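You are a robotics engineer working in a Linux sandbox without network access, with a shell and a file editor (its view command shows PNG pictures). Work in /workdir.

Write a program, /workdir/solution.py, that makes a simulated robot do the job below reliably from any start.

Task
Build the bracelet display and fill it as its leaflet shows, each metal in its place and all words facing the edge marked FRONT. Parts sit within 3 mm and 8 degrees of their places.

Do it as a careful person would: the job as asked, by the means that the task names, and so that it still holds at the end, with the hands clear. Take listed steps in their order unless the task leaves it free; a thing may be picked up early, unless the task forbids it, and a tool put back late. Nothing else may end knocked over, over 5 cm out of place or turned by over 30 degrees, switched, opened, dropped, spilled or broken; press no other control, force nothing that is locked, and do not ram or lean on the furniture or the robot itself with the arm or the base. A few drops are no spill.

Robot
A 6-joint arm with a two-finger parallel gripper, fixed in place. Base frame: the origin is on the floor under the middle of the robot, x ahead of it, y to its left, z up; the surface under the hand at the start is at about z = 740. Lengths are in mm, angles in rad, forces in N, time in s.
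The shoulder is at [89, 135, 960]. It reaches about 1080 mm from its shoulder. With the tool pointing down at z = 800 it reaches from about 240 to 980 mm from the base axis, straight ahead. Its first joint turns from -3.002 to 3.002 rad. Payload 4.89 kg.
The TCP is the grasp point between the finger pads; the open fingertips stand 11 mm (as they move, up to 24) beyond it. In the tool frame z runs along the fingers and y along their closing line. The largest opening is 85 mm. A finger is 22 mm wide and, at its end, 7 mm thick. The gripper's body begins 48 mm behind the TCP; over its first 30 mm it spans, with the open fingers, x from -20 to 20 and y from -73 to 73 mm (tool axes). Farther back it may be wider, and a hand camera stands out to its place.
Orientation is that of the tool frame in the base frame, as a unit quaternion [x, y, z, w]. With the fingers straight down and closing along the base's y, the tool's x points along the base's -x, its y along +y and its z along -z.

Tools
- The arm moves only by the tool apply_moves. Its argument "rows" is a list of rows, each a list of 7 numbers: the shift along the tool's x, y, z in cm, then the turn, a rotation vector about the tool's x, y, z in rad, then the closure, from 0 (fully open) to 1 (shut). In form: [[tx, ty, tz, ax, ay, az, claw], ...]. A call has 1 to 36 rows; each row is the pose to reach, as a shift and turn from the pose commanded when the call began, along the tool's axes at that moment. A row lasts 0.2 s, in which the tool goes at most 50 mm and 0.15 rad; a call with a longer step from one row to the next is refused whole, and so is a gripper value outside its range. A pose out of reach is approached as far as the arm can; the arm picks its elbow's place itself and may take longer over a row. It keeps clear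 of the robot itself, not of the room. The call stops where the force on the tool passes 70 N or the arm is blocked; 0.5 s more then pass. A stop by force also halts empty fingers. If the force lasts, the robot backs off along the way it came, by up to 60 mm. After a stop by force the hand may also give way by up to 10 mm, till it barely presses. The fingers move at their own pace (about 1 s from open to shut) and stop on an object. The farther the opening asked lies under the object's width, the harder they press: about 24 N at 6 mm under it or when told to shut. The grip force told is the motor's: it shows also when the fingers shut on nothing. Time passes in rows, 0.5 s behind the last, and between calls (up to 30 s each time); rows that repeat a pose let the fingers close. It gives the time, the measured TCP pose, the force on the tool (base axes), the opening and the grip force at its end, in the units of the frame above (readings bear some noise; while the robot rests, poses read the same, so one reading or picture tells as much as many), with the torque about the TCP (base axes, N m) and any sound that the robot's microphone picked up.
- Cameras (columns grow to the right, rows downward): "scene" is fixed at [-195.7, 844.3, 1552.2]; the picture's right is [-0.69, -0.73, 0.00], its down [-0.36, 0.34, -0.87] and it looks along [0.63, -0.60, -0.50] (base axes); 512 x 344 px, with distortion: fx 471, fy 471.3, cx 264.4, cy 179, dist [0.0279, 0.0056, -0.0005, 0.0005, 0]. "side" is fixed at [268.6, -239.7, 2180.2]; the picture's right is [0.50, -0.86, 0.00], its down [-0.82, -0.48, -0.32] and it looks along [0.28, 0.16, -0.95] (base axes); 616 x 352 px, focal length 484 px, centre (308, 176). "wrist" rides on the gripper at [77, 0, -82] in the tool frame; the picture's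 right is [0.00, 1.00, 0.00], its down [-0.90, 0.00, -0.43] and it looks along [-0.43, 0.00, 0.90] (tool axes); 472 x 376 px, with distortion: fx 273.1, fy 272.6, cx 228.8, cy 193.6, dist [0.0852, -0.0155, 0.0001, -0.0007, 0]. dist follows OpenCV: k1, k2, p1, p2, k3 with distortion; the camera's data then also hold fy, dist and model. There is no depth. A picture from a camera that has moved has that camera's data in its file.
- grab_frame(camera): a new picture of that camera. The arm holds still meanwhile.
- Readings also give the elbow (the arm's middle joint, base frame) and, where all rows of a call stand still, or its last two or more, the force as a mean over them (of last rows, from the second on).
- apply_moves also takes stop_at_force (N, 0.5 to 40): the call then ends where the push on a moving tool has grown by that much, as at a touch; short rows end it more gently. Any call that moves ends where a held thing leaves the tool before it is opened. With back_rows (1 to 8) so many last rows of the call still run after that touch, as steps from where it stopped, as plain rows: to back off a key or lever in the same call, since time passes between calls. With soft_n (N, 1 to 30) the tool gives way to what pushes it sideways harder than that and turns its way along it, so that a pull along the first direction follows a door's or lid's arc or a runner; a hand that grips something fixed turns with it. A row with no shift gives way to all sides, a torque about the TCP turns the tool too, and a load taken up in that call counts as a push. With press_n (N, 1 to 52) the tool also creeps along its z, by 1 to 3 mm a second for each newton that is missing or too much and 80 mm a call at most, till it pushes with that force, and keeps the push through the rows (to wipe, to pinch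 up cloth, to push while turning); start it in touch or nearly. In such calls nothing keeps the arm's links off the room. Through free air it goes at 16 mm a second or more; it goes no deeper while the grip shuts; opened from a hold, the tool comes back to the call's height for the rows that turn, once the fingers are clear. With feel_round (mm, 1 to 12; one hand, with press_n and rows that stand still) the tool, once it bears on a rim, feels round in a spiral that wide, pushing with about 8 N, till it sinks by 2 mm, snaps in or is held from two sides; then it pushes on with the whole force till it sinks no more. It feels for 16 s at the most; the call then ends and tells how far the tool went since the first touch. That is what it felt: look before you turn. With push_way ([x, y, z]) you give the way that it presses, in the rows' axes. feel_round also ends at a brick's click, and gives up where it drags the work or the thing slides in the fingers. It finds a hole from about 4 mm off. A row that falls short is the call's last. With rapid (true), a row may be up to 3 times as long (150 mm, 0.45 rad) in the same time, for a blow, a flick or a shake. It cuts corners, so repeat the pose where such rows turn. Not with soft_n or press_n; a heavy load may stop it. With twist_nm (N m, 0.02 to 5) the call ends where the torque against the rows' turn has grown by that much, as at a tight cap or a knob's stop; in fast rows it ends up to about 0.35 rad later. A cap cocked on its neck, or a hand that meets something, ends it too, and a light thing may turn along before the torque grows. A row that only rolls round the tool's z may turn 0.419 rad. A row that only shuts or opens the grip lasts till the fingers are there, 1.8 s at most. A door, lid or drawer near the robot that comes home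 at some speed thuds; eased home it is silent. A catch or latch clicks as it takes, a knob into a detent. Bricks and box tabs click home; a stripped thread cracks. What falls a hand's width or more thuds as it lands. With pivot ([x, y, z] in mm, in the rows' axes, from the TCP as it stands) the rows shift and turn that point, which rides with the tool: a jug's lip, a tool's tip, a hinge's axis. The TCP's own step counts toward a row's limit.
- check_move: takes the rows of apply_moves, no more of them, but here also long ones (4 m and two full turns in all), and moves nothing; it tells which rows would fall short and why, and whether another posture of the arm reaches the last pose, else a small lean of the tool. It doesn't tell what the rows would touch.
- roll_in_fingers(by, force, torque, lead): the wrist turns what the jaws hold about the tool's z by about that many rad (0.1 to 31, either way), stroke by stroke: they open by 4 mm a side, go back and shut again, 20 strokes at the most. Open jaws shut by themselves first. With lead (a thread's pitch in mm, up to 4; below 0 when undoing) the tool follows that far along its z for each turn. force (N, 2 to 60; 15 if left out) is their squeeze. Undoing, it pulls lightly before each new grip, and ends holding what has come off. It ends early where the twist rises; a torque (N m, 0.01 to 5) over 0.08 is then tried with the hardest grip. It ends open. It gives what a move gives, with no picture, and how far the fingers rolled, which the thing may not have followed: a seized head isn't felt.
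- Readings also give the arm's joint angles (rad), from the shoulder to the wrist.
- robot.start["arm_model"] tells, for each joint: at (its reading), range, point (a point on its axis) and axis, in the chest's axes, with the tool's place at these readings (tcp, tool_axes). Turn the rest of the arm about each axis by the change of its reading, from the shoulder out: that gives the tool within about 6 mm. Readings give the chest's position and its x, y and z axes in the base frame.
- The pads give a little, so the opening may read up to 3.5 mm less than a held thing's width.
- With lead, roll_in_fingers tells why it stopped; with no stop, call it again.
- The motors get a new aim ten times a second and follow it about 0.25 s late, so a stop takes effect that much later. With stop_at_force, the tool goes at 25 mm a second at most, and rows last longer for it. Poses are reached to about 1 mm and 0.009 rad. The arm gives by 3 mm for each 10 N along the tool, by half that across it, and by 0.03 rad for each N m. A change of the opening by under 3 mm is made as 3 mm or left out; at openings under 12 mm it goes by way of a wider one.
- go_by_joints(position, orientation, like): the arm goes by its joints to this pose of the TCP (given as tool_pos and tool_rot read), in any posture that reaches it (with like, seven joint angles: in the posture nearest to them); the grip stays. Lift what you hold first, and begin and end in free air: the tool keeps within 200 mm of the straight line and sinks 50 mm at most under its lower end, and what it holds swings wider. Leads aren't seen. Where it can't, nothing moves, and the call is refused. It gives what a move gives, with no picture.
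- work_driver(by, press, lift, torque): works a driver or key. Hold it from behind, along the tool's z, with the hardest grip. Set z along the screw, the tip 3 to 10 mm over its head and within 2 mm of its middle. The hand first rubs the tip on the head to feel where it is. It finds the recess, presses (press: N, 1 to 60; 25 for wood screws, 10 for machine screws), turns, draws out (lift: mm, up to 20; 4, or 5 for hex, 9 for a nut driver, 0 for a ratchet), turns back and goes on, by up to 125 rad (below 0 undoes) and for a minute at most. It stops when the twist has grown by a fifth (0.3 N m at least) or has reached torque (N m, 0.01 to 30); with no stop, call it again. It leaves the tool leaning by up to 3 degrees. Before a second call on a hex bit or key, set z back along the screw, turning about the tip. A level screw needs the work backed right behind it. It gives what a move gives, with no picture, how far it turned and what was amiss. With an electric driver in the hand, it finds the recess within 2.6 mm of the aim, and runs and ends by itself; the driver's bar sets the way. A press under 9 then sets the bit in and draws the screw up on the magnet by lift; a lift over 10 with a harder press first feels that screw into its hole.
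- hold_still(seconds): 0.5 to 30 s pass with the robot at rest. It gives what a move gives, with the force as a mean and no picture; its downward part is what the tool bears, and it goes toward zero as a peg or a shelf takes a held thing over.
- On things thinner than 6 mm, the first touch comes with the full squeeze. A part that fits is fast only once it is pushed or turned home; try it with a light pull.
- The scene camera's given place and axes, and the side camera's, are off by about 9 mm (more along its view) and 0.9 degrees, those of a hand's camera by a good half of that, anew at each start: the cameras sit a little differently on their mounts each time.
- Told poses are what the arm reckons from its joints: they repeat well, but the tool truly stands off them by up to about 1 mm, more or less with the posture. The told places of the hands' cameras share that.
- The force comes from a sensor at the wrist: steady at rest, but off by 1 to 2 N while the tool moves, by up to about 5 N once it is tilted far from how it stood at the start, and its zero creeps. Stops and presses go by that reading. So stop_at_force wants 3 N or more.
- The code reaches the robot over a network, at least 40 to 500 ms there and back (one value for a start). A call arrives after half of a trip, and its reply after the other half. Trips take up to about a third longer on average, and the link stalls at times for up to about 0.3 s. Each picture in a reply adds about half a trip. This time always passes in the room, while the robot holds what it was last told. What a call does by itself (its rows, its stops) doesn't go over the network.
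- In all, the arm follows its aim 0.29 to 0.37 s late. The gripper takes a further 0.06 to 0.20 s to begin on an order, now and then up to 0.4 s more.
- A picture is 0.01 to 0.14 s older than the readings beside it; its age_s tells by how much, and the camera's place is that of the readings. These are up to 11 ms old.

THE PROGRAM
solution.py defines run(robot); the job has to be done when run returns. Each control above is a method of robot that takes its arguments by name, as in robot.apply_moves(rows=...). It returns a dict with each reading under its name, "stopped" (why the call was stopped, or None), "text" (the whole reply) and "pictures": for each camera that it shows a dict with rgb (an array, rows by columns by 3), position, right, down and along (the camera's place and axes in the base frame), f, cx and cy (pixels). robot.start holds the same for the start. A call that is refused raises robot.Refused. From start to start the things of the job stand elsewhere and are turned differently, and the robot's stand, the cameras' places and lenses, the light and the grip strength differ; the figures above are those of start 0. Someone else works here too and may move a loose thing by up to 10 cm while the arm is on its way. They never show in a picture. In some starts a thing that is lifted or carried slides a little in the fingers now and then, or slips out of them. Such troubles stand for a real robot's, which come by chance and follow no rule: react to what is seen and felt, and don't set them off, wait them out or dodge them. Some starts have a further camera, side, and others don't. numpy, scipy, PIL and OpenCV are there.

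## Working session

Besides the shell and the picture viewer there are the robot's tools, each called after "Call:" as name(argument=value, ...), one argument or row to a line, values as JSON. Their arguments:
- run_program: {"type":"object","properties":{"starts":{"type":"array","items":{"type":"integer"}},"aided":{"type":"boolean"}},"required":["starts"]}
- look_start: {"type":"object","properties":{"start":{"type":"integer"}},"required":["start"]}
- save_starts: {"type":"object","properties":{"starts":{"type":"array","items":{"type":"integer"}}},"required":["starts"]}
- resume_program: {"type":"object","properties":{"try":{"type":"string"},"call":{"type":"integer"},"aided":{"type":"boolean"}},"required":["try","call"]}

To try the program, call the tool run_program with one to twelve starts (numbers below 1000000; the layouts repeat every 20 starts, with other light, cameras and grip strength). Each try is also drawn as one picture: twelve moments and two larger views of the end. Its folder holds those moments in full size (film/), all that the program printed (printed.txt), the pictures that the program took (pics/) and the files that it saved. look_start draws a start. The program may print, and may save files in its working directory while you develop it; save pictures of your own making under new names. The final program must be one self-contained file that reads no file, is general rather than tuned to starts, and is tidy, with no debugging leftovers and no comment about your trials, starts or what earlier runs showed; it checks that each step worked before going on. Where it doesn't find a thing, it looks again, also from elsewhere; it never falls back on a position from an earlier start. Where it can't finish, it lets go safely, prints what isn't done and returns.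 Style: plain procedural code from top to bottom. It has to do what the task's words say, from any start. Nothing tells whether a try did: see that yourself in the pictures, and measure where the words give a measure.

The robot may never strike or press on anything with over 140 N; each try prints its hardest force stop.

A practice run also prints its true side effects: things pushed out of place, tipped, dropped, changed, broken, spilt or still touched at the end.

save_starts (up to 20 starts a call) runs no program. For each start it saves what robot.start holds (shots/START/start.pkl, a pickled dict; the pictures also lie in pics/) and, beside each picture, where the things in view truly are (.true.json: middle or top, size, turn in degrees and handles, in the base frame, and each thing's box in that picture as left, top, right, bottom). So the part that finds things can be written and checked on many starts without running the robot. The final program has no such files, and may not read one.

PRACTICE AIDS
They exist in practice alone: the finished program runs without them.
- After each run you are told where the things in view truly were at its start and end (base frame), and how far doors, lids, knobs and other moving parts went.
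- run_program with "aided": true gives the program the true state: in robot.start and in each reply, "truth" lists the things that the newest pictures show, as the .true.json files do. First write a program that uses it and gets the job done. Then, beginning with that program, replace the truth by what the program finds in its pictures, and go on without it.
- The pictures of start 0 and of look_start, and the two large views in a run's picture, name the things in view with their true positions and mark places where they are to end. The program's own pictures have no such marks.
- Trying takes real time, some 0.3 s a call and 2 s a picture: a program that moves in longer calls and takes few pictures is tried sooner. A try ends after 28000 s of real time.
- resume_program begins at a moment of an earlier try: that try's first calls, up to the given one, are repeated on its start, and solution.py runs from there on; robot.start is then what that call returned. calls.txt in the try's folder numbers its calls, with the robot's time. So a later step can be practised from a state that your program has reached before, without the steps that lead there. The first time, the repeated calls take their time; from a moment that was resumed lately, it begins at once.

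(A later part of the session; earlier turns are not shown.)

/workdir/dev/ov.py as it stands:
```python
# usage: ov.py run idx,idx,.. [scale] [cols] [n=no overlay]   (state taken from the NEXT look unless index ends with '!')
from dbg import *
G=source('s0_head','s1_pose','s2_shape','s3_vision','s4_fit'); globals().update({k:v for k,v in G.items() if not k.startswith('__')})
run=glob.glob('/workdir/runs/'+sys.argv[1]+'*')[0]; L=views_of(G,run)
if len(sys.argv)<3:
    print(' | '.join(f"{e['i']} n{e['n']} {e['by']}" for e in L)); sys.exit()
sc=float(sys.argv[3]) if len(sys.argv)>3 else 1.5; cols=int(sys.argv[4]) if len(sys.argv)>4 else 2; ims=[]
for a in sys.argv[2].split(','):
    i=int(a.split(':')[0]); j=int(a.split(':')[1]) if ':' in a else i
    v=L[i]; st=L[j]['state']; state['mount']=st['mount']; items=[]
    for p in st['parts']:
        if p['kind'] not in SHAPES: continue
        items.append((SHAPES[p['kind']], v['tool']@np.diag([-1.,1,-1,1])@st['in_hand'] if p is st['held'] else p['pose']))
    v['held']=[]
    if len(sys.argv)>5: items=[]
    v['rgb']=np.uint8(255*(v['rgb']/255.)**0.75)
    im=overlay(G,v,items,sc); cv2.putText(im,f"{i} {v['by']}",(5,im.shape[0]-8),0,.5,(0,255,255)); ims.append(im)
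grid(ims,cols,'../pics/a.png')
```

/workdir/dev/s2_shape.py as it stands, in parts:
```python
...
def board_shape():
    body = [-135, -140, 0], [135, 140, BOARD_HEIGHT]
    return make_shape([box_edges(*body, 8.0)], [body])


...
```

```bash
cd /workdir/runs; for r in 011_start0 011_start3 011_start1 011_start2; do echo $r; grep -E 'found|^\S+   (alum|brass|copper)' $r/dbg.txt | head -34 | cut -c1-90; done
```

```text
011_start0
[9] found side 0.69 758.1 304.3 763.6 | -7.7 -0.2 -0.0
[9] found side 0.64 799.8 298.7 763.7 | -7.7 -0.4 0.0
[9] found step 0.55 646.9 318.7 757.4 | 82.4 -0.4 -0.7
[9] found step 0.52 567.5 329.6 757.8 | 82.3 -0.0 -1.8
[9] found sign 0.65 711.1 310.2 751.5 | -97.8 -0.1 -0.0
[9] found board 0.79 676.4 315.1 738.9 | 82.3 0.0 0.0
[15] found board 0.66 679.6 -325.1 738.9 | 90.0 -0.0 0.0
[15] found former 0.81 719.8 -432.1 747.6 | 8.5 0.6 0.2
[15] found former 0.81 715.0 -235.1 747.5 | 90.4 -0.1 0.3
[15] found former 0.81 714.9 -325.1 747.5 | 90.0 0.2 0.3
[15] found former 0.80 785.0 -235.2 747.4 | 90.3 0.2 0.3
[15] found former 0.79 784.9 -325.1 747.5 | 90.4 -0.0 0.2
[15] found former 0.79 812.9 -447.1 747.6 | 155.2 -0.0 0.0
[15] found cuff 0.48 644.8 -415.2 747.9 | -90.8 -0.1 -0.6
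[15] found cuff 0.47 645.3 -235.0 747.5 | -89.5 -0.4 1.2
[15] found cuff 0.45 441.9 -278.6 742.9 | 16.0 0.4 -2.1
[15] found cuff 0.36 646.1 -326.0 745.6 | -90.5 0.8 3.6
[15] found cuff 0.35 564.1 -362.5 744.3 | -122.3 -2.2 -0.5
[15] found cuff 0.34 575.7 -234.4 744.8 | -90.4 -1.7 2.1
[15]   brass [ 1.09 -0.85] 115 644.8 -415.2 747.9 | -90.8 -0.1 -0.6
[15]   copper [ 0.07 -0.09] 99 645.3 -235.0 747.5 | -89.5 -0.4 1.2
[15]   copper [0.3 0. ] 35 441.9 -278.6 742.9 | 16.0 0.4 -2.1
[15]   aluminium [0. 0.] 1 646.1 -326.0 745.6 | -90.5 0.8 3.6
[15]   brass [ 0.62 -0.95] 28 564.1 -362.5 744.3 | -122.3 -2.2 -0.5
[15]   aluminium [0. 0.] 1 575.7 -234.4 744.8 | -90.4 -1.7 2.1
011_start3
[9] found side 0.70 396.5 748.1 763.6 | 45.7 -0.2 0.2
[9] found side 0.60 425.9 778.2 763.7 | 45.7 -0.3 0.2
[9] found step 0.56 318.3 667.1 758.1 | 135.9 -0.3 -0.6
[9] found step 0.54 262.3 609.9 758.4 | 135.8 -0.1 -0.7
[9] found sign 0.64 363.3 713.6 751.6 | -44.2 0.2 -0.6
[9] found board 0.75 339.1 689.0 739.1 | 135.7 -0.0 0.0
[15] found board 0.71 781.2 246.6 739.0 | 133.9 -0.0 0.1
[15] found former 0.80 868.6 205.8 747.5 | 133.9 -0.4 0.0
[15] found former 0.79 794.5 384.2 747.3 | 133.9 0.3 0.5
[15] found former 0.79 744.1 335.6 747.5 | 133.8 0.9 0.0
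[15] found former 0.78 806.4 270.7 747.4 | 133.9 0.1 -0.1
[15] found former 0.77 856.8 319.2 747.5 | 134.0 0.1 0.3
[15] found former 0.75 928.7 241.1 747.7 | 47.3 1.0 -0.0
[15] found cuff 0.50 647.0 37.3 743.6 | -152.8 -0.0 1.7
[15] found cuff 0.44 767.6 108.4 747.8 | -47.5 -1.3 -1.6
[15] found cuff 0.42 665.2 186.9 746.3 | -178.2 2.3 -0.1
[15] found cuff 0.36 693.9 287.9 746.8 | -42.7 1.3 0.6
[15] found cuff 0.35 819.8 157.1 746.5 | -47.4 -0.7 -1.5
[15] found cuff 0.32 758.0 223.2 746.1 | -45.5 -0.1 -0.6
[15]   brass [ 0.47 -1.09] 53 647.0 37.3 743.6 | -152.8 -0.0 1.7
[15]   brass [ 1.08 -0.8 ] 107 767.6 108.4 747.8 | -47.5 -1.3 -1.6
[15]   aluminium [-0.03  0.02] 81 665.2 186.9 746.3 | -178.2 2.3 -0.1
[15]   aluminium [-0.03  0.01] 45 693.9 287.9 746.8 | -42.7 1.3 0.6
[15]   copper [ 1.02 -0.69] 72 819.8 157.1 746.5 | -47.4 -0.7 -1.5
[15]   copper [0. 0.] 1 758.0 223.2 746.1 | -45.5 -0.1 -0.6
[83] found former 0.80 825.7 360.7 747.6 | 133.7 0.8 0.4
[83]   brass [ 0.47 -1.09] 53 647.0 37.3 743.6 | -152.8 -0.0 1.7
[83]   brass [ 1.08 -0.79] 114 767.6 108.4 747.8 | -47.5 -1.3 -1.6
[83]   aluminium [-0.03  0.02] 81 665.2 186.9 746.3 | -178.2 2.3 -0.1
[83]   aluminium [-0.03  0.01] 45 693.9 287.9 746.8 | -42.7 1.3 0.6
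[83]   copper [ 1.02 -0.69] 72 819.8 156.7 742.5 | -45.6 -3.0 -0.8
[83]   copper [0. 0.] 1 758.0 223.2 746.1 | -45.5 -0.1 -0.6
011_start1
[9] found side 0.67 302.9 772.9 763.4 | 44.5 -0.1 0.1
[9] found side 0.60 333.0 802.5 763.4 | 44.5 -0.3 0.1
[9] found step 0.56 223.1 693.9 757.9 | 134.5 -0.1 -0.3
[9] found step 0.51 166.0 637.9 757.6 | 134.5 -0.3 -2.1
[9] found sign 0.68 269.2 739.3 750.9 | -45.5 0.1 -0.7
[9] found board 0.77 244.5 715.2 738.8 | 134.5 0.0 0.0
[9] found board 0.40 453.0 432.9 739.9 | 48.4 0.0 -0.0
[15] found former 0.78 785.1 171.0 747.5 | 122.9 -0.7 -0.1
[15] found former 0.75 818.4 240.8 747.5 | 112.4 0.2 0.5
[15] found former 0.75 735.9 275.5 747.4 | 134.6 0.8 -0.2
[15] found former 0.74 703.2 402.8 747.2 | 23.9 1.1 -0.5
[15] found former 0.73 672.6 339.2 747.2 | 134.7 1.6 -0.9
[15] found former 0.55 912.6 266.7 744.3 | 56.1 9.0 1.8
[15] found cuff 0.78 631.0 5.8 740.7 | -52.1 0.5 -0.8
[15] found cuff 0.64 444.0 243.6 739.9 | -13.7 1.4 -1.3
[15] found cuff 0.54 498.0 125.6 743.2 | 137.1 1.8 2.4
[15] found cuff 0.53 602.7 315.8 747.1 | -124.6 -0.4 -0.4
[15] found cuff 0.35 556.9 220.9 746.1 | 122.4 -1.5 2.3
[15] found cuff 0.33 660.3 166.8 746.0 | 90.4 -3.1 1.6
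[15]   copper [ 1.03 -0.57] 23 631.0 5.8 740.7 | -52.1 0.5 -0.8
[15]   aluminium [-0.1   0.06] 22 444.0 243.6 739.9 | -13.7 1.4 -1.3
[15]   copper [ 1.03 -0.56] 38 498.0 125.6 743.2 | 137.1 1.8 2.4
[15]   aluminium [-0.01 -0.  ] 122 602.7 315.8 747.1 | -124.6 -0.4 -0.4
[15]   brass [ 0.5  -1.31] 95 556.9 220.9 746.1 | 122.4 -1.5 2.3
[15]   brass [ 0.47 -1.32] 119 660.3 166.8 746.0 | 90.4 -3.1 1.6
011_start2
[9] found side 0.73 760.2 215.6 763.4 | -1.9 -0.3 0.1
[9] found side 0.66 802.3 214.2 763.5 | -1.9 -0.4 0.1
[9] found step 0.57 567.6 221.9 759.7 | 87.9 1.4 -1.0
[9] found step 0.55 648.2 218.7 757.5 | 88.1 -0.1 -1.9
[9] found sign 0.80 712.8 216.7 751.4 | -92.0 -0.1 -0.3
[9] found board 0.80 677.9 217.9 738.7 | 88.1 0.0 0.0
[15] found board 0.58 679.1 -425.1 738.8 | 89.9 -0.1 0.1
[15] found former 0.81 713.8 -425.2 747.7 | 89.8 0.2 -0.0
[15] found former 0.81 713.8 -515.0 747.6 | 90.0 -0.2 0.0
[15] found former 0.81 713.8 -335.1 747.7 | 90.5 -0.5 0.0
[15] found former 0.80 816.7 -435.4 747.6 | 22.4 0.3 -0.5
[15] found former 0.79 783.8 -515.2 747.6 | 90.2 0.2 -0.4
[15] found former 0.79 814.9 -339.3 747.8 | 90.8 0.2 -0.0
[15] found cuff 0.64 434.1 -408.4 742.5 | -134.4 1.8 -2.1
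[15] found cuff 0.52 557.5 -511.4 747.3 | -41.6 -0.4 -1.2
[15] found cuff 0.51 467.7 -318.4 741.3 | -16.7 -0.8 1.5
[15] found cuff 0.41 623.3 -323.4 745.4 | -78.5 -1.0 6.1
[15] found cuff 0.33 646.3 -515.3 745.5 | -89.9 -0.6 -0.5
[15] found cuff 0.33 646.4 -425.0 746.0 | -89.2 -0.1 0.4
[15]   copper [ 0.84 -0.53] 35 434.1 -408.4 742.5 | -134.4 1.8 -2.1
[15]   brass [ 0.5  -1.47] 84 557.5 -511.4 747.3 | -41.6 -0.4 -1.2
[15]   aluminium [-0.    0.02] 37 467.7 -318.4 741.3 | -16.7 -0.8 1.5
[15]   brass [ 0.   -0.02] 2 623.3 -323.4 745.4 | -78.5 -1.0 6.1
[15]   aluminium [0. 0.] 1 646.3 -515.3 745.5 | -89.9 -0.6 -0.5
[15]   copper [0. 0.] 1 646.4 -425.0 746.0 | -89.2 -0.1 0.4
```

```bash
cd /workdir/dev; sed -i 's/return make_shape(\[box_edges(\*body, 8.0)\], \[body\])/return make_shape([box_edges(*body, 8.0)], [])/' s2_shape.py; python3 tune.py cuff x '011*'; python3 tune.py sign x '011*'; python3 tune.py former x '011*'; python3 tune.py step x '011*'; python3 ov.py 011_start0 106:109,107:109,108:109,109:110,133:136,135:136 1.3 3 n
```

```text
12 agree 0.555 min 0.29 tilt med [ 0.1  -0.26] [0.2  0.32] {'a': 30.72, 'b': 23.23, 'wall': 1.89, 'top': 14.98, 'gap': 32.19, 'foot': 0.02}
12 agree 0.586 min 0.30 tilt med [ 0.06 -0.33] [0.14 0.36] {'a': 30.7, 'b': 23.22, 'wall': 1.87, 'top': 14.94, 'gap': 32.93, 'foot': 0.06}
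1 agree 0.671 min 0.67 tilt med [ 0.07 -0.11] [0.07 0.11] {'a': 127.84, 'b': 1.91, 'h': 44.18}
1 agree 0.675 min 0.68 tilt med [ 0.09 -0.02] [0.09 0.02] {'a': 127.86, 'b': 1.92, 'h': 44.21}
23 agree 0.700 min 0.53 tilt med [ 0.3  -0.12] [0.3  0.33] {'a': 27.43, 'b': 20.09, 'shoulder': 21.33, 'inset': 2.65, 'top': 26.03, 'foot': 0.33}
23 agree 0.702 min 0.53 tilt med [ 0.36 -0.16] [0.36 0.37] {'a': 27.43, 'b': 20.1, 'shoulder': 21.29, 'inset': 2.67, 'top': 26.06, 'foot': 0.34}
8 agree 0.515 min 0.48 tilt med [-0.05 -1.64] [0.07 1.64] {'a': 127.9, 'b': 26.95, 't': 9.13, 'bottom': -0.08, 'pa': 8.11, 'pb': 3.65, 'ph': 15.95, 'ha': 5.97, 'hb': 10.74}
8 agree 0.531 min 0.50 tilt med [-0.03 -1.43] [0.07 1.43] {'a': 127.91, 'b': 26.94, 't': 9.25, 'bottom': -0.01, 'pa': 8.1, 'pb': 3.71, 'ph': 15.76, 'ha': 5.99, 'hb': 10.72}
```

View /workdir/pics/a.png

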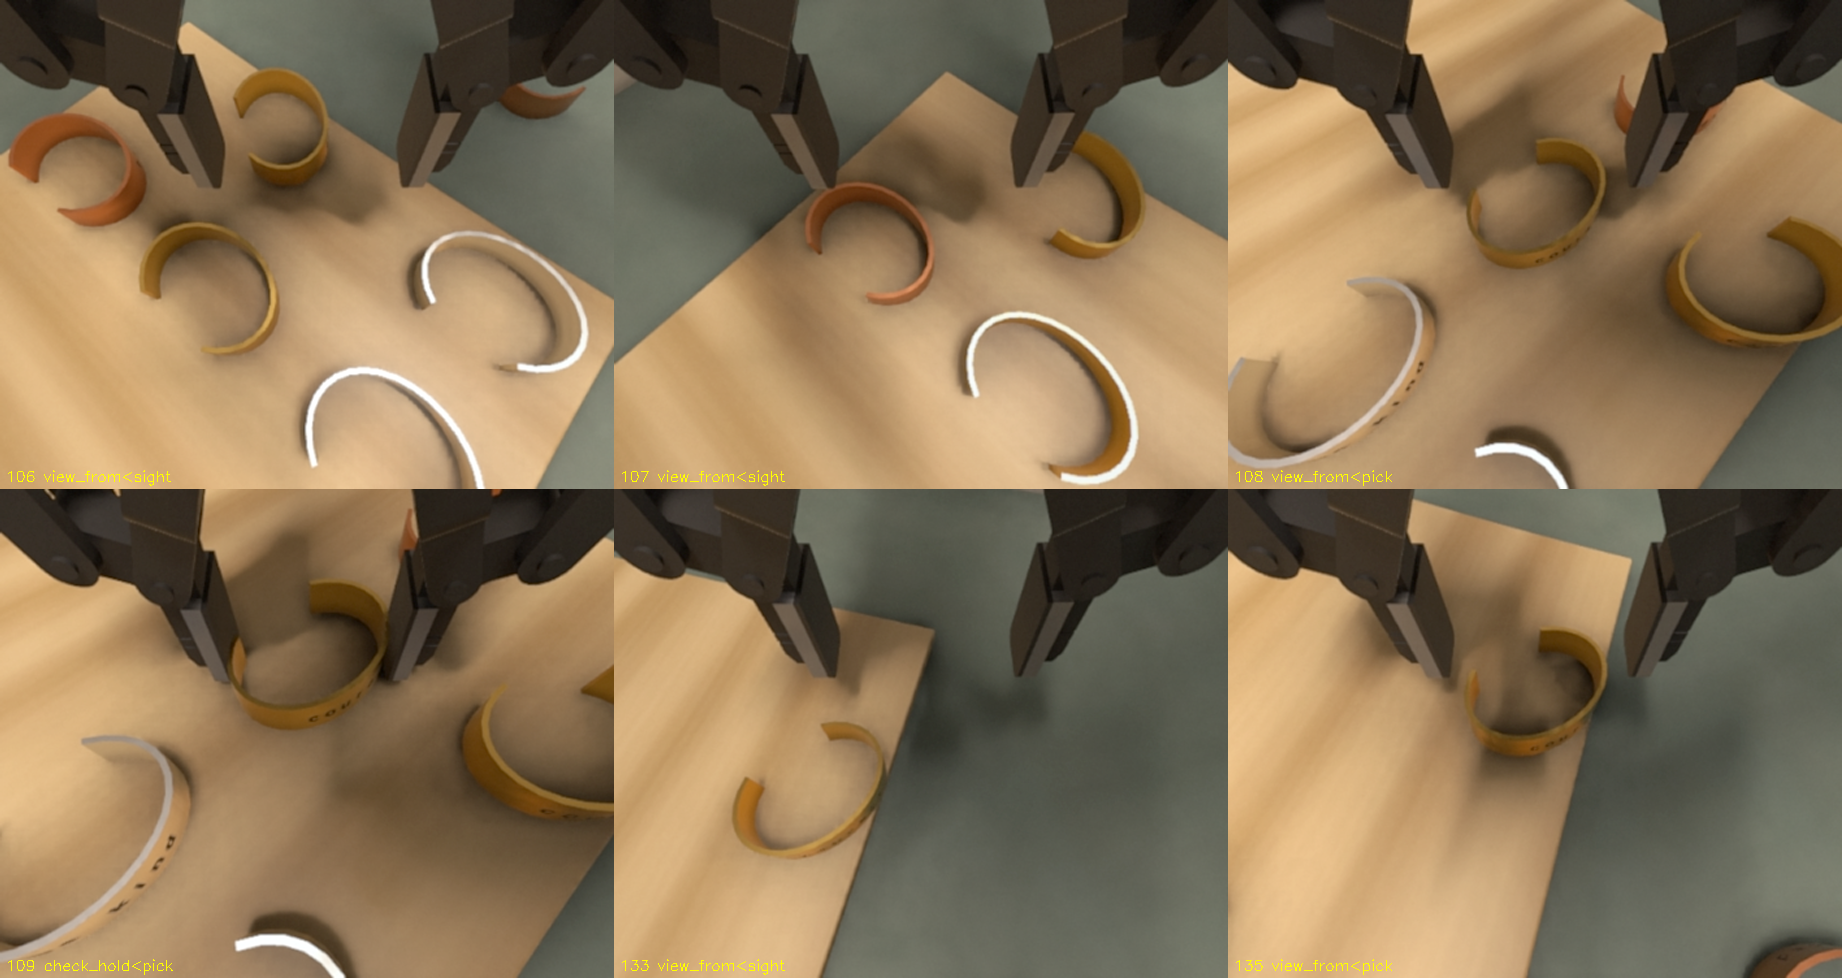

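```bash
cd /workdir/runs; for r in 011_start3 011_start1 011_start2; do echo $r; tail -12 $r/dbg.txt | cut -c1-100; tail -22 $r/trace.txt | cut -c1-210; done
```

```text
011_start3
[128]   display d -0.2 -0.2 -0.1 | -0.0 -0.0 -0.0
[128]   refit former 0.75 d -0.4 0.1 0.2 | -2.6 0.0 0.0
[129]   hold [0.23 0.27 0.35] 0.4 -0.1 -4.2 | -1.7 -11.8 -0.6
[129]   down 0 0 stopped in row 13: d -5.9 1.0 20.0 | 0.1 -0.0 0.3
[129]   down 1.2 0 stopped in row 16: d -3.4 0.2 16.7 | 0.1 -0.0 0.2
[129]   down -1.2 0 stopped in row 15: d -6.6 0.0 16.6 | 0.1 0.2 -0.1
[129]   down 0 1.1 stopped in row 5:  d -9.0 2.2 26.1 | 0.0 0.1 -0.4
[129]   down 0 -1.1 stopped in row 5:  d -7.8 -1.2 26.3 | 0.0 0.1 -0.4
[129]   down 2.4 0 stopped in row 6:  d -6.1 1.4 26.7 | -0.2 -0.4 0.2
[129]   down -2.4 0 stopped in row 5:  d -10.4 0.4 25.4 | 0.2 0.3 0.1
FAILED cuff 1.9 None
cpu 48
586 move<settle<lower 1  957.1 [526.0, 446.2, 886.4] [-0.9, -0.4, 0.4] [0.05, -0.15, -0.03] 2.4 17.6 
587 move<settle<lower 1  958.2 [526.1, 445.4, 887.1] [-0.5, -0.3, 0.5] [0.04, -0.1, -0.02] 2.4 18.2 
588 move<settle<lower 1  959.3 [527.0, 446.8, 887.4] [-0.9, -0.1, 0.4] [0.04, -0.13, -0.04] 2.4 18.0 
589 move<settle<lower 1  960.5 [526.4, 445.1, 886.4] [-0.9, 0.3, 0.4] [-0.04, -0.14, -0.02] 2.4 18.0 
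590 creep<lower<insert 32 {'stop_at_force': 4} 962.2 [526.5, 445.2, 885.3] [-1.0, 0.3, 1.1] [-0.04, -0.14, -0.02] 2.4 17.8 {'stopped': "stopped in row 5: the force on the tool changed by as much as was asked; t
591 move<lower<insert 1  963.3 [525.7, 445.0, 886.9] [-1.0, 0.3, 0.9] [-0.03, -0.16, -0.03] 2.4 17.9 
592 move<settle<lower 1  964.4 [528.4, 445.9, 886.9] [-0.8, -0.2, 0.2] [0.03, -0.12, -0.04] 2.4 17.9 
593 move<settle<lower 1  965.5 [528.9, 445.9, 886.7] [-0.7, -0.4, 0.4] [0.04, -0.11, -0.04] 2.4 18.1 
594 move<settle<lower 1  966.7 [529.2, 446.1, 887.3] [-0.9, 0.1, 0.6] [-0.02, -0.17, -0.03] 2.4 17.9 
595 move<settle<lower 1  967.8 [528.7, 444.9, 886.8] [-0.8, 0.0, 0.4] [0.02, -0.13, -0.04] 2.4 17.6 
596 move<settle<lower 1  968.9 [528.8, 446.4, 887.0] [-0.7, -0.4, 0.4] [0.06, -0.15, -0.05] 2.4 18.4 
597 creep<lower<insert 33 {'stop_at_force': 4} 970.8 [529.2, 446.8, 885.2] [-0.5, -0.1, 1.1] [0.04, -0.08, -0.01] 2.4 18.2 {'stopped': "stopped in row 6: the force on the tool changed by as much as was asked; t
598 move<lower<insert 1  971.9 [529.2, 446.5, 886.9] [-0.4, -0.2, 0.4] [0.03, -0.08, -0.01] 2.4 18.2 
599 move<settle<lower 1  973.1 [524.3, 447.8, 886.8] [-0.4, 0.0, 0.1] [0.02, -0.07, -0.03] 2.4 17.8 
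600 move<settle<lower 1  974.2 [524.4, 447.8, 886.7] [-0.6, 0.1, 0.1] [0.0, -0.08, -0.03] 2.4 17.5 
601 move<settle<lower 1  975.3 [524.3, 447.8, 886.7] [-0.7, 0.3, 0.7] [-0.04, -0.13, 0.0] 2.4 17.4 
602 move<settle<lower 1  976.5 [524.5, 447.8, 887.4] [-0.4, -0.3, 0.1] [0.05, -0.06, -0.02] 2.4 17.5 
603 move<settle<lower 1  977.6 [524.7, 447.9, 886.8] [-0.9, 0.0, 0.6] [0.01, -0.14, -0.02] 2.4 18.1 
604 creep<lower<insert 32 {'stop_at_force': 4} 979.4 [524.7, 447.9, 885.3] [-0.5, -0.3, 1.4] [0.06, -0.12, -0.02] 1.9 18.5 {'stopped': "stopped in row 5: the force on the tool changed by as much as was asked; t
605 move<lower<insert 1  980.5 [524.5, 447.8, 886.8] [-0.3, -0.1, 0.7] [0.02, -0.07, -0.01] 1.9 18.2 
606 move<<genexpr><travel 15  984.5 [532.3, 419.3, 1017.9] [-0.3, 0.2, 0.0] [-0.02, -0.06, 0.0] 1.9 17.9 
607 look 130
011_start1
[132]   display d -0.2 -0.2 0.1 | -0.0 0.0 -0.0
[132]   refit cuff 0.69 d -0.4 -0.2 1.0 | 3.1 -0.1 -0.2
[132]   placed d 1.2 0.4 0.2 | 3.7 -0.3 0.1
[132] == cuff brass [68.  22.5 89. ] 660.3 166.8 746.0 | 90.4 -3.1 1.6
[134]   refit cuff 0.32 d -0.2 0.8 0.7 | -0.3 0.9 -0.3
  grasp yaw 48 z 23 room 4.1
[135]   refit cuff 0.34 d -0.2 0.4 0.4 | -2.2 0.6 -1.0
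[136]   hold [0.24 0.3  0.31] 0.1 0.0 0.8 | -2.4 -0.0 -0.2
[138]   display d -0.3 -0.2 0.1 | -0.1 0.0 -0.0
[138]   refit former 0.61 d -0.1 0.0 0.3 | 0.1 -0.1 0.0
FAILED cuff 0.0 None
cpu 47
609 look 134
610 move<<genexpr><travel 4  1172.0 [660.0, 166.1, 793.5] [-0.6, -0.7, 0.4] [0.09, -0.07, -0.02] 63.1 0.0 
611 look 135
612 move<settle<pick 1  1174.0 [659.6, 166.2, 786.4] [-0.1, -0.8, 0.6] [0.11, 0.01, 0.01] 63.1 0.1 
613 move<settle<pick 1  1175.4 [659.1, 166.8, 785.6] [-0.1, -0.7, 0.7] [0.1, -0.01, 0.01] 63.1 0.1 
614 move<settle<pick 1  1176.7 [658.9, 165.9, 786.9] [-0.1, -1.0, 0.3] [0.12, 0.02, 0.01] 63.1 0.0 
615 move<settle<pick 1  1178.1 [658.9, 167.0, 786.0] [-0.3, -0.9, 0.3] [0.13, -0.03, 0.0] 63.1 0.0 
616 move<settle<pick 1  1179.4 [659.8, 165.8, 785.8] [-0.5, -1.0, 0.3] [0.11, -0.04, -0.01] 63.1 0.1 
617 creep<pick<do_job 7 {'stop_at_force': 5} 1182.0 [659.2, 165.9, 770.3] [-0.2, -0.9, 0.5] [0.12, 0.01, -0.01] 63.1 0.0 
618 grip<pick<do_job 1  1184.5 [659.2, 165.8, 770.7] [-0.9, -0.8, 3.3] [0.17, -0.03, -0.01] 55.9 33.0 {'mean force': [-0.54, -1.23, 2.04]}
619 look 136
620 creep<pick<do_job 8 {'stop_at_force': 12} 1188.0 [659.0, 166.3, 789.9] [-0.1, -0.5, -0.3] [0.08, 0.02, -0.03] 55.9 32.7 
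621 move<<genexpr><travel 5  1190.3 [659.0, 166.4, 906.0] [-0.2, -0.8, 0.3] [0.11, 0.0, -0.02] 40.8 0.9 {'stopped': 'stopped in row 5: the held thing left the tool; the commanded pose is now the measured one', 
622 look 137
623 move<<genexpr><travel 1  1192.4 [658.7, 166.4, 916.5] [0.3, -0.9, -0.1] [0.13, 0.06, 0.0] 0.0 23.9 
624 move<<genexpr><travel 27  1198.9 [611.5, 488.9, 915.5] [-0.1, -0.9, 0.2] [0.11, 0.0, -0.03] 0.0 24.2 
625 move<<genexpr><travel 1  1200.3 [611.0, 488.6, 911.5] [0.2, -1.0, 0.6] [0.14, 0.03, -0.02] 0.0 24.3 
626 look 138
627 move<<genexpr><travel 4  1203.3 [544.9, 434.8, 911.3] [-0.3, -0.7, 0.2] [0.1, -0.01, -0.01] 0.0 24.6 
628 move<<genexpr><travel 1  1204.7 [544.8, 434.7, 891.8] [0.1, -0.6, 0.8] [0.09, 0.02, 0.01] 0.0 24.1 
629 move<<genexpr><travel 8  1207.5 [472.2, 456.4, 1018.2] [0.0, -1.1, 0.0] [0.16, 0.01, -0.04] 0.0 24.4 
630 look 139
011_start2
[87]   display d -0.1 -0.2 -0.0 | -0.1 0.0 0.0
[87]   refit former 0.58 d 1.1 0.0 -1.3 | 1.9 -1.0 0.0
[87]   placed d -0.9 0.7 -1.4 | 1.5 0.7 0.1
[87] == former None [ 0.  22.5 89. ] 783.8 -515.2 747.6 | 90.2 0.2 -0.4
[89]   refit former 0.71 d 0.1 -0.5 -0.4 | 0.0 -0.1 0.2
  grasp yaw 0 z 32 room 11.5
[90]   refit former 0.72 d -0.1 0.0 0.1 | 0.1 0.2 0.5
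[91]   hold [0.5  0.65 0.65] -0.2 -0.3 0.7 | -1.0 -0.0 -1.5
[93]   display d -0.1 0.1 -0.0 | 0.1 0.0 0.0
[93]   refit step 0.33 d 0.2 0.1 0.2 | 0.3 -0.1 -0.0
FAILED former 0.0 None
cpu 39
395 look 89
396 move<<genexpr><travel 4  670.2 [783.8, -514.6, 808.1] [0.2, 0.1, -0.3] [-0.02, -0.02, -0.03] 47.3 0.1 
397 look 90
398 move<settle<pick 1  671.7 [784.7, -515.5, 800.0] [0.2, 0.0, 0.5] [-0.03, 0.01, 0.0] 47.3 0.1 
399 move<settle<pick 1  672.8 [784.7, -515.5, 800.2] [0.4, -0.1, 0.8] [0.01, 0.04, 0.0] 47.3 0.0 
400 move<settle<pick 1  673.9 [784.7, -515.4, 800.2] [0.2, 0.1, 0.5] [-0.02, 0.03, -0.02] 47.3 0.1 
401 move<settle<pick 1  675.0 [784.5, -514.4, 800.2] [0.4, -0.4, 0.4] [0.05, 0.07, -0.02] 47.3 0.2 
402 move<settle<pick 1  676.1 [783.9, -515.8, 800.6] [0.6, -0.4, 0.4] [0.06, 0.07, 0.0] 47.3 0.1 
403 creep<pick<do_job 9 {'stop_at_force': 5} 678.8 [784.6, -514.7, 779.2] [-0.3, 0.4, 0.5] [-0.07, -0.05, 0.0] 47.3 0.1 
404 grip<pick<do_job 1  681.0 [784.6, -514.9, 779.3] [0.3, 0.1, 2.5] [-0.01, 0.02, 0.0] 39.6 34.0 {'mean force': [0.31, 0.23, 2.03]}
405 look 91
406 creep<pick<do_job 8 {'stop_at_force': 12} 684.0 [784.6, -514.9, 798.3] [0.1, -0.3, -0.6] [0.03, -0.02, -0.02] 39.6 34.4 
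407 move<<genexpr><travel 5  686.1 [784.1, -514.1, 924.5] [0.5, -0.1, -0.2] [0.01, 0.06, -0.03] 0.0 22.5 {'stopped': 'stopped in row 5: the held thing left the tool; the commanded pose is now the measured one',
408 look 92
409 move<<genexpr><travel 36  694.7 [687.2, -198.9, 910.0] [0.3, -0.4, 0.2] [0.04, 0.01, -0.01] 0.0 27.5 {'mean force': [0.3, -0.5, 0.34]}
410 move<<genexpr><travel 1  695.8 [685.8, -198.3, 900.9] [0.6, 0.1, 0.3] [-0.01, 0.07, -0.01] 0.0 28.1 
411 look 93
412 move<<genexpr><travel 1  697.5 [685.8, -198.1, 902.9] [0.4, -0.1, -0.1] [0.0, 0.03, -0.02] 0.0 28.5 
413 move<<genexpr><travel 3  699.1 [656.5, -119.0, 902.4] [0.5, 0.1, -0.2] [0.0, 0.07, -0.01] 0.0 28.2 
414 move<<genexpr><travel 1  700.1 [656.6, -119.4, 883.0] [0.3, 0.1, 0.9] [-0.04, 0.03, -0.01] 0.0 28.2 
415 move<<genexpr><travel 19  704.9 [673.0, -119.8, 1017.2] [0.4, 0.1, -0.3] [-0.03, 0.04, -0.04] 0.0 28.4 
416 look 94
```

```bash
cd /workdir/runs; r=011_start3; sed -n '/\[1[12][0-9]\] == cuff/,$p' $r/dbg.txt | head -32| cut -c1-100; awk '$1>=520 && $1<=560' $r/trace.txt | grep -v settle | cut -c1-200; cd ../dev; python3 ov.py 011_start3 123,124,125,126,127,129 1 3 n
```

```text
[110] == cuff aluminium [-68.  -57.5  53. ] 665.2 186.9 746.3 | -178.2 2.3 -0.1
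[112]   refit cuff 0.68 d 0.6 -0.3 1.9 | -1.0 -2.3 -0.5
  grasp yaw 48 z 23 room 5.2
[113]   refit cuff 0.62 d 0.0 0.1 0.3 | -0.4 0.1 0.3
[114]   hold [0.63 0.64 0.66] -0.0 0.2 -0.0 | 0.5 -0.0 0.4
[116]   display d -0.2 0.3 -0.0 | 0.0 -0.0 0.0
[116]   refit former 0.68 d 0.1 -0.0 -0.5 | -0.1 -0.1 0.1
[117]   hold [0.68 0.69 0.7 ] -0.0 0.0 -0.0 | 0.1 0.0 -0.1
[117]   down 0 0 stopped in row 33: d -0.1 0.5 -0.4 | 0.1 -0.2 0.1
[119]   display d 0.0 -0.1 0.0 | -0.0 -0.0 0.1
[119]   refit cuff 0.63 d -0.1 0.2 -0.0 | -1.5 -1.4 0.9
[119]   placed d 0.1 0.6 -0.4 | -0.3 -1.2 1.4
[119] == cuff aluminium [ 0.  22.5 89. ] 693.9 287.9 746.8 | -42.7 1.3 0.6
[121]   refit cuff 0.48 d -0.1 -0.2 0.5 | -0.8 0.9 0.9
  grasp yaw -48 z 23 room 6.1
[122]   refit cuff 0.43 d 0.0 -0.3 0.2 | -0.3 -0.5 -0.8
[123]   hold [0.17 0.33 0.29] 4.9 -0.4 -0.1 | -2.9 0.0 0.2
[125]   display d 0.0 -0.1 0.0 | 0.1 0.1 -0.1
[125]   refit former 0.54 d -0.1 0.2 -0.3 | -0.4 -0.1 0.1
[126]   hold [0.32 0.32 0.4 ] -0.6 -0.2 -1.6 | 0.7 -7.7 0.6
[126]   down 0 0 stopped in row 13: d -0.6 -0.1 18.9 | -0.1 0.1 -0.0
[126]   down 1.2 0 stopped in row 13: d -0.4 -0.6 18.5 | -0.1 0.1 -0.0
[126]   down -1.2 0 stopped in row 12: d -2.8 -0.5 18.8 | -0.1 -0.0 -0.0
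[126]   down 0 1.1 stopped in row 14: d -1.4 0.3 18.9 | 0.2 0.1 0.2
[126]   down 0 -1.1 stopped in row 14: d -1.1 -0.4 19.0 | -0.1 -0.0 -0.0
[126]   down 2.4 0 stopped in row 12: d 0.5 -0.3 18.8 | 0.1 0.1 0.2
[126]   down -2.4 0 stopped in row 13: d -4.3 -0.3 20.3 | 0.1 0.1 0.2
[128]   display d -0.2 -0.2 -0.1 | -0.0 -0.0 -0.0
[128]   refit former 0.75 d -0.4 0.1 0.2 | -2.6 0.0 0.0
[129]   hold [0.23 0.27 0.35] 0.4 -0.1 -4.2 | -1.7 -11.8 -0.6
[129]   down 0 0 stopped in row 13: d -5.9 1.0 20.0 | 0.1 -0.0 0.3
[129]   down 1.2 0 stopped in row 16: d -3.4 0.2 16.7 | 0.1 -0.0 0.2
520 move<lower<insert 4  858.4 [527.6, 446.3, 883.0] [-0.4, 0.1, 0.4] [0.03, -0.09, -0.02] 52.0 23.3 
526 creep<lower<insert 32 {'stop_at_force': 4} 867.3 [525.4, 447.3, 872.9] [-0.6, 0.4, 0.9] [0.03, -0.08, 0.0] 49.6 23.2 {'stopped': "stopped in row 12: the force on the tool changed by as much as was
527 move<lower<insert 4  869.0 [525.4, 448.1, 882.8] [-0.2, -0.1, 0.6] [0.05, -0.06, -0.02] 49.6 23.8 
533 creep<lower<insert 33 {'stop_at_force': 4} 878.2 [527.0, 447.4, 872.9] [-0.7, -0.5, 1.6] [0.02, -0.03, 0.0] 49.6 23.5 {'stopped': "stopped in row 14: the force on the tool changed by as much as wa
534 move<lower<insert 4  879.9 [526.8, 448.3, 882.6] [-0.6, -0.6, 0.0] [0.1, -0.09, -0.03] 49.6 23.2 
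539 creep<lower<insert 33 {'stop_at_force': 4} 888.0 [527.0, 446.6, 872.9] [-0.2, 0.4, 1.4] [0.07, -0.16, -0.03] 49.6 23.3 {'stopped': "stopped in row 14: the force on the tool changed by as much as w
540 move<lower<insert 4  889.8 [526.2, 446.4, 883.0] [-0.5, 0.0, 0.0] [0.06, -0.09, -0.04] 49.6 23.3 
545 creep<lower<insert 32 {'stop_at_force': 4} 897.5 [528.5, 446.1, 872.6] [-0.7, 0.1, 1.1] [0.0, -0.11, 0.0] 49.6 24.3 {'stopped': "stopped in row 12: the force on the tool changed by as much as was 
546 move<lower<insert 4  899.2 [528.5, 446.1, 883.2] [-0.5, -0.1, 0.1] [0.04, -0.11, -0.04] 49.6 23.2 
549 creep<lower<insert 33 {'stop_at_force': 4} 904.8 [524.3, 448.0, 874.5] [-0.6, -0.8, 1.4] [0.14, -0.09, -0.01] 49.6 23.7 {'stopped': "stopped in row 13: the force on the tool changed by as much as 
550 move<lower<insert 3  906.3 [524.4, 448.0, 882.7] [-0.6, -0.2, -0.1] [0.05, -0.11, -0.02] 49.6 22.8 
551 move<<genexpr><travel 3  907.9 [537.9, 391.4, 896.8] [-0.4, 0.0, 0.5] [0.0, -0.08, -0.01] 49.6 23.9 
552 look 127
553 move<<genexpr><travel 4  910.1 [610.8, 451.8, 893.0] [-0.2, -0.4, 0.4] [0.07, -0.09, -0.02] 49.6 23.7 
554 look 128
555 move<<genexpr><travel 4  912.7 [525.8, 447.3, 893.2] [-0.4, -0.3, 0.6] [0.07, -0.09, 0.0] 49.6 23.6 
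556 look 129
```

View /workdir/pics/a.png

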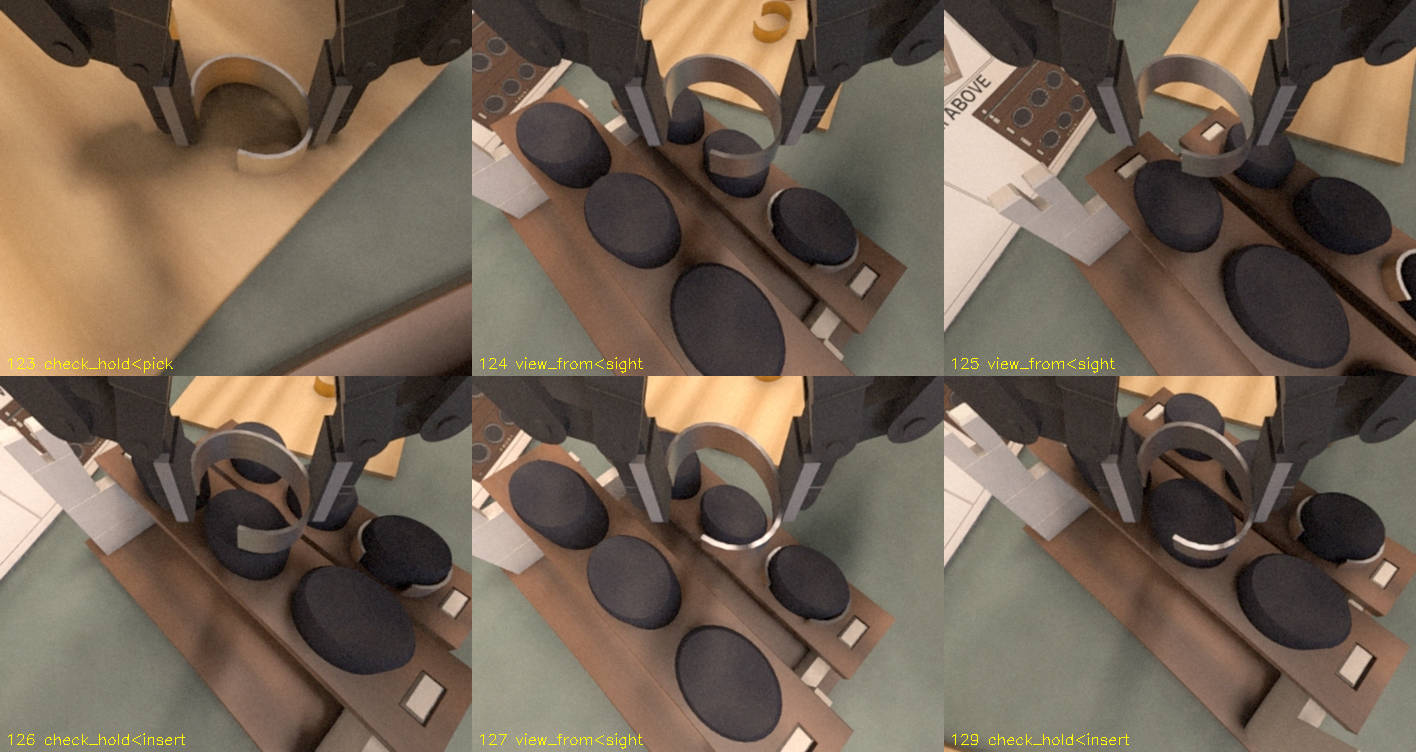

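```bash
cd /workdir/runs; awk '$1>=495 && $1<=519' 011_start3/trace.txt | grep -v settle | cut -c1-170; for r in 011_start0 011_start3 011_start1; do echo $r; grep -A2 -E '^[0-9]+ grip<pick' $r/trace.txt | grep -E 'grip<pick|creep<pick' | sed -E 's/\{[^}]*\}//g' | awk '{printf "%s:%s/%s ", substr($2,1,1), $(NF-1), $NF} END{print ""}'; done; cd ../dev; python3 ov.py 011_start3 120:123,121:123,122:123,123:123 1.5 2
```

```text
496 creep<pick<do_job 7 {'stop_at_force': 5} 820.9 [692.7, 287.3, 770.0] [-0.7, 0.1, 0.6] [0.02, -0.1, -0.03] 63.1 0.1 
497 grip<pick<do_job 1  823.1 [692.8, 287.3, 770.3] [-1.0, 0.1, 0.8] [0.02, -0.15, -0.03] 52.0 23.7 {'mean force': [-0.79, 0.04, 0.74]}
498 look 123
499 creep<pick<do_job 8 {'stop_at_force': 12} 826.2 [693.1, 287.5, 790.1] [0.4, 0.0, 0.1] [0.05, 0.05, -0.04] 52.0 23.6 
500 move<<genexpr><travel 2  827.6 [693.6, 287.5, 819.6] [-0.4, 0.0, 0.4] [0.02, -0.07, -0.02] 52.0 22.9 
501 move<<genexpr><travel 15  831.5 [539.2, 391.0, 900.1] [0.0, 0.1, 0.3] [-0.01, -0.01, -0.04] 52.0 23.3 
502 look 124
503 move<<genexpr><travel 4  833.7 [609.3, 454.0, 901.2] [-0.4, -0.4, 0.5] [0.09, -0.08, -0.01] 52.0 23.5 
504 look 125
505 move<<genexpr><travel 4  836.4 [526.1, 446.7, 892.8] [-0.3, -0.3, 0.7] [0.09, -0.03, -0.02] 52.0 24.0 
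506 look 126
512 creep<lower<insert 32 {'stop_at_force': 4} 846.0 [527.6, 446.7, 872.8] [0.2, 0.6, 1.6] [0.0, -0.08, 0.0] 52.0 22.9 {'stopped': "stopped in row 13: the force on the to
513 move<lower<insert 4  847.8 [526.6, 446.8, 882.3] [-0.4, -0.2, 0.1] [0.05, -0.07, -0.06] 52.0 23.1 
519 creep<lower<insert 32 {'stop_at_force': 4} 856.7 [527.5, 446.2, 872.4] [-0.2, -0.3, 1.2] [0.08, -0.06, -0.01] 52.0 23.1 {'stopped': "stopped in row 13: the force on t
011_start0
g:23.7/0.1 g:9.9/23.9 c:9.9/23.5 g:24.3/0.0 g:9.9/23.6 c:9.9/23.8 g:62.1/0.0 g:54.1/24.1 c:54.1/23.7 g:62.4/0.0 g:54.1/23.0 c:54.1/23.5 g:48.3/0.0 g:39.7/23.7 c:39.7/23.8 g:47.7/0.1 g:39.7/23.3 c:39.7/23.9 g:47.7/0.1 g:39.7/23.9 c:39.7/23.5 g:48.0/0.1 g:39.7/23.3 c:39.7/23.1 g:47.7/0.0 g:39.7/23.4 c:39.7/24.1 g:47.7/0.2 g:39.7/23.5 c:39.7/23.0 g:63.7/0.1 g:54.7/23.6 c:54.7/23.6 g:62.4/0.0 g:55.2/23.2 c:55.2/23.2 g:63.2/0.1 g:55.2/24.0 c:55.2/23.7 g:63.2/0.1 g:55.2/22.9 c:55.2/23.4 g:63.7/0.1 g:55.2/23.5 c:55.2/23.2 g:63.2/0.0 g:55.2/23.3 c:55.2/23.9 g:17.6/0.1 g:4.0/20.2 c:4.0/20.2 
011_start3
g:24.0/0.0 g:10.0/23.9 c:10.0/24.4 g:24.4/0.0 g:10.0/23.4 c:10.0/23.5 g:61.6/0.0 g:54.0/24.1 c:54.0/23.8 g:62.4/0.0 g:54.0/23.2 c:54.0/22.9 g:48.4/0.1 g:39.6/23.2 c:39.6/23.7 g:47.5/0.1 g:39.6/23.1 c:39.6/23.7 g:47.5/0.0 g:39.6/23.6 c:39.6/23.7 g:47.5/0.1 g:47.5/0.0 g:39.6/23.6 c:39.6/23.9 g:47.5/0.1 g:39.6/23.9 c:39.6/23.8 g:47.5/0.1 g:39.6/24.1 c:39.6/23.5 g:63.6/0.1 g:54.8/24.0 c:54.8/23.5 g:63.1/0.0 g:52.0/23.7 c:52.0/23.6 
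011_start1
g:24.0/0.0 g:10.0/33.2 c:10.0/32.7 g:24.0/0.1 g:10.0/32.9 c:10.0/32.6 g:61.9/0.0 g:54.0/32.2 c:54.0/32.5 g:61.9/0.0 g:54.0/32.0 c:54.0/32.3 g:48.0/0.2 g:39.6/33.4 c:39.6/32.7 g:48.0/0.1 g:39.6/31.9 c:39.6/32.1 g:47.5/0.0 g:39.6/32.5 c:39.6/32.7 g:47.5/0.0 g:39.6/32.6 c:39.6/32.8 g:47.5/0.1 g:39.6/31.9 c:39.6/32.0 g:47.5/0.1 g:40.4/32.8 c:40.0/32.6 g:63.6/0.0 g:54.8/32.3 c:54.8/32.0 g:62.8/0.0 g:52.4/32.6 c:52.4/32.3 g:63.1/0.0 g:55.6/31.9 c:55.6/32.8 g:63.1/0.0 g:55.9/33.0 c:55.9/32.7 
```

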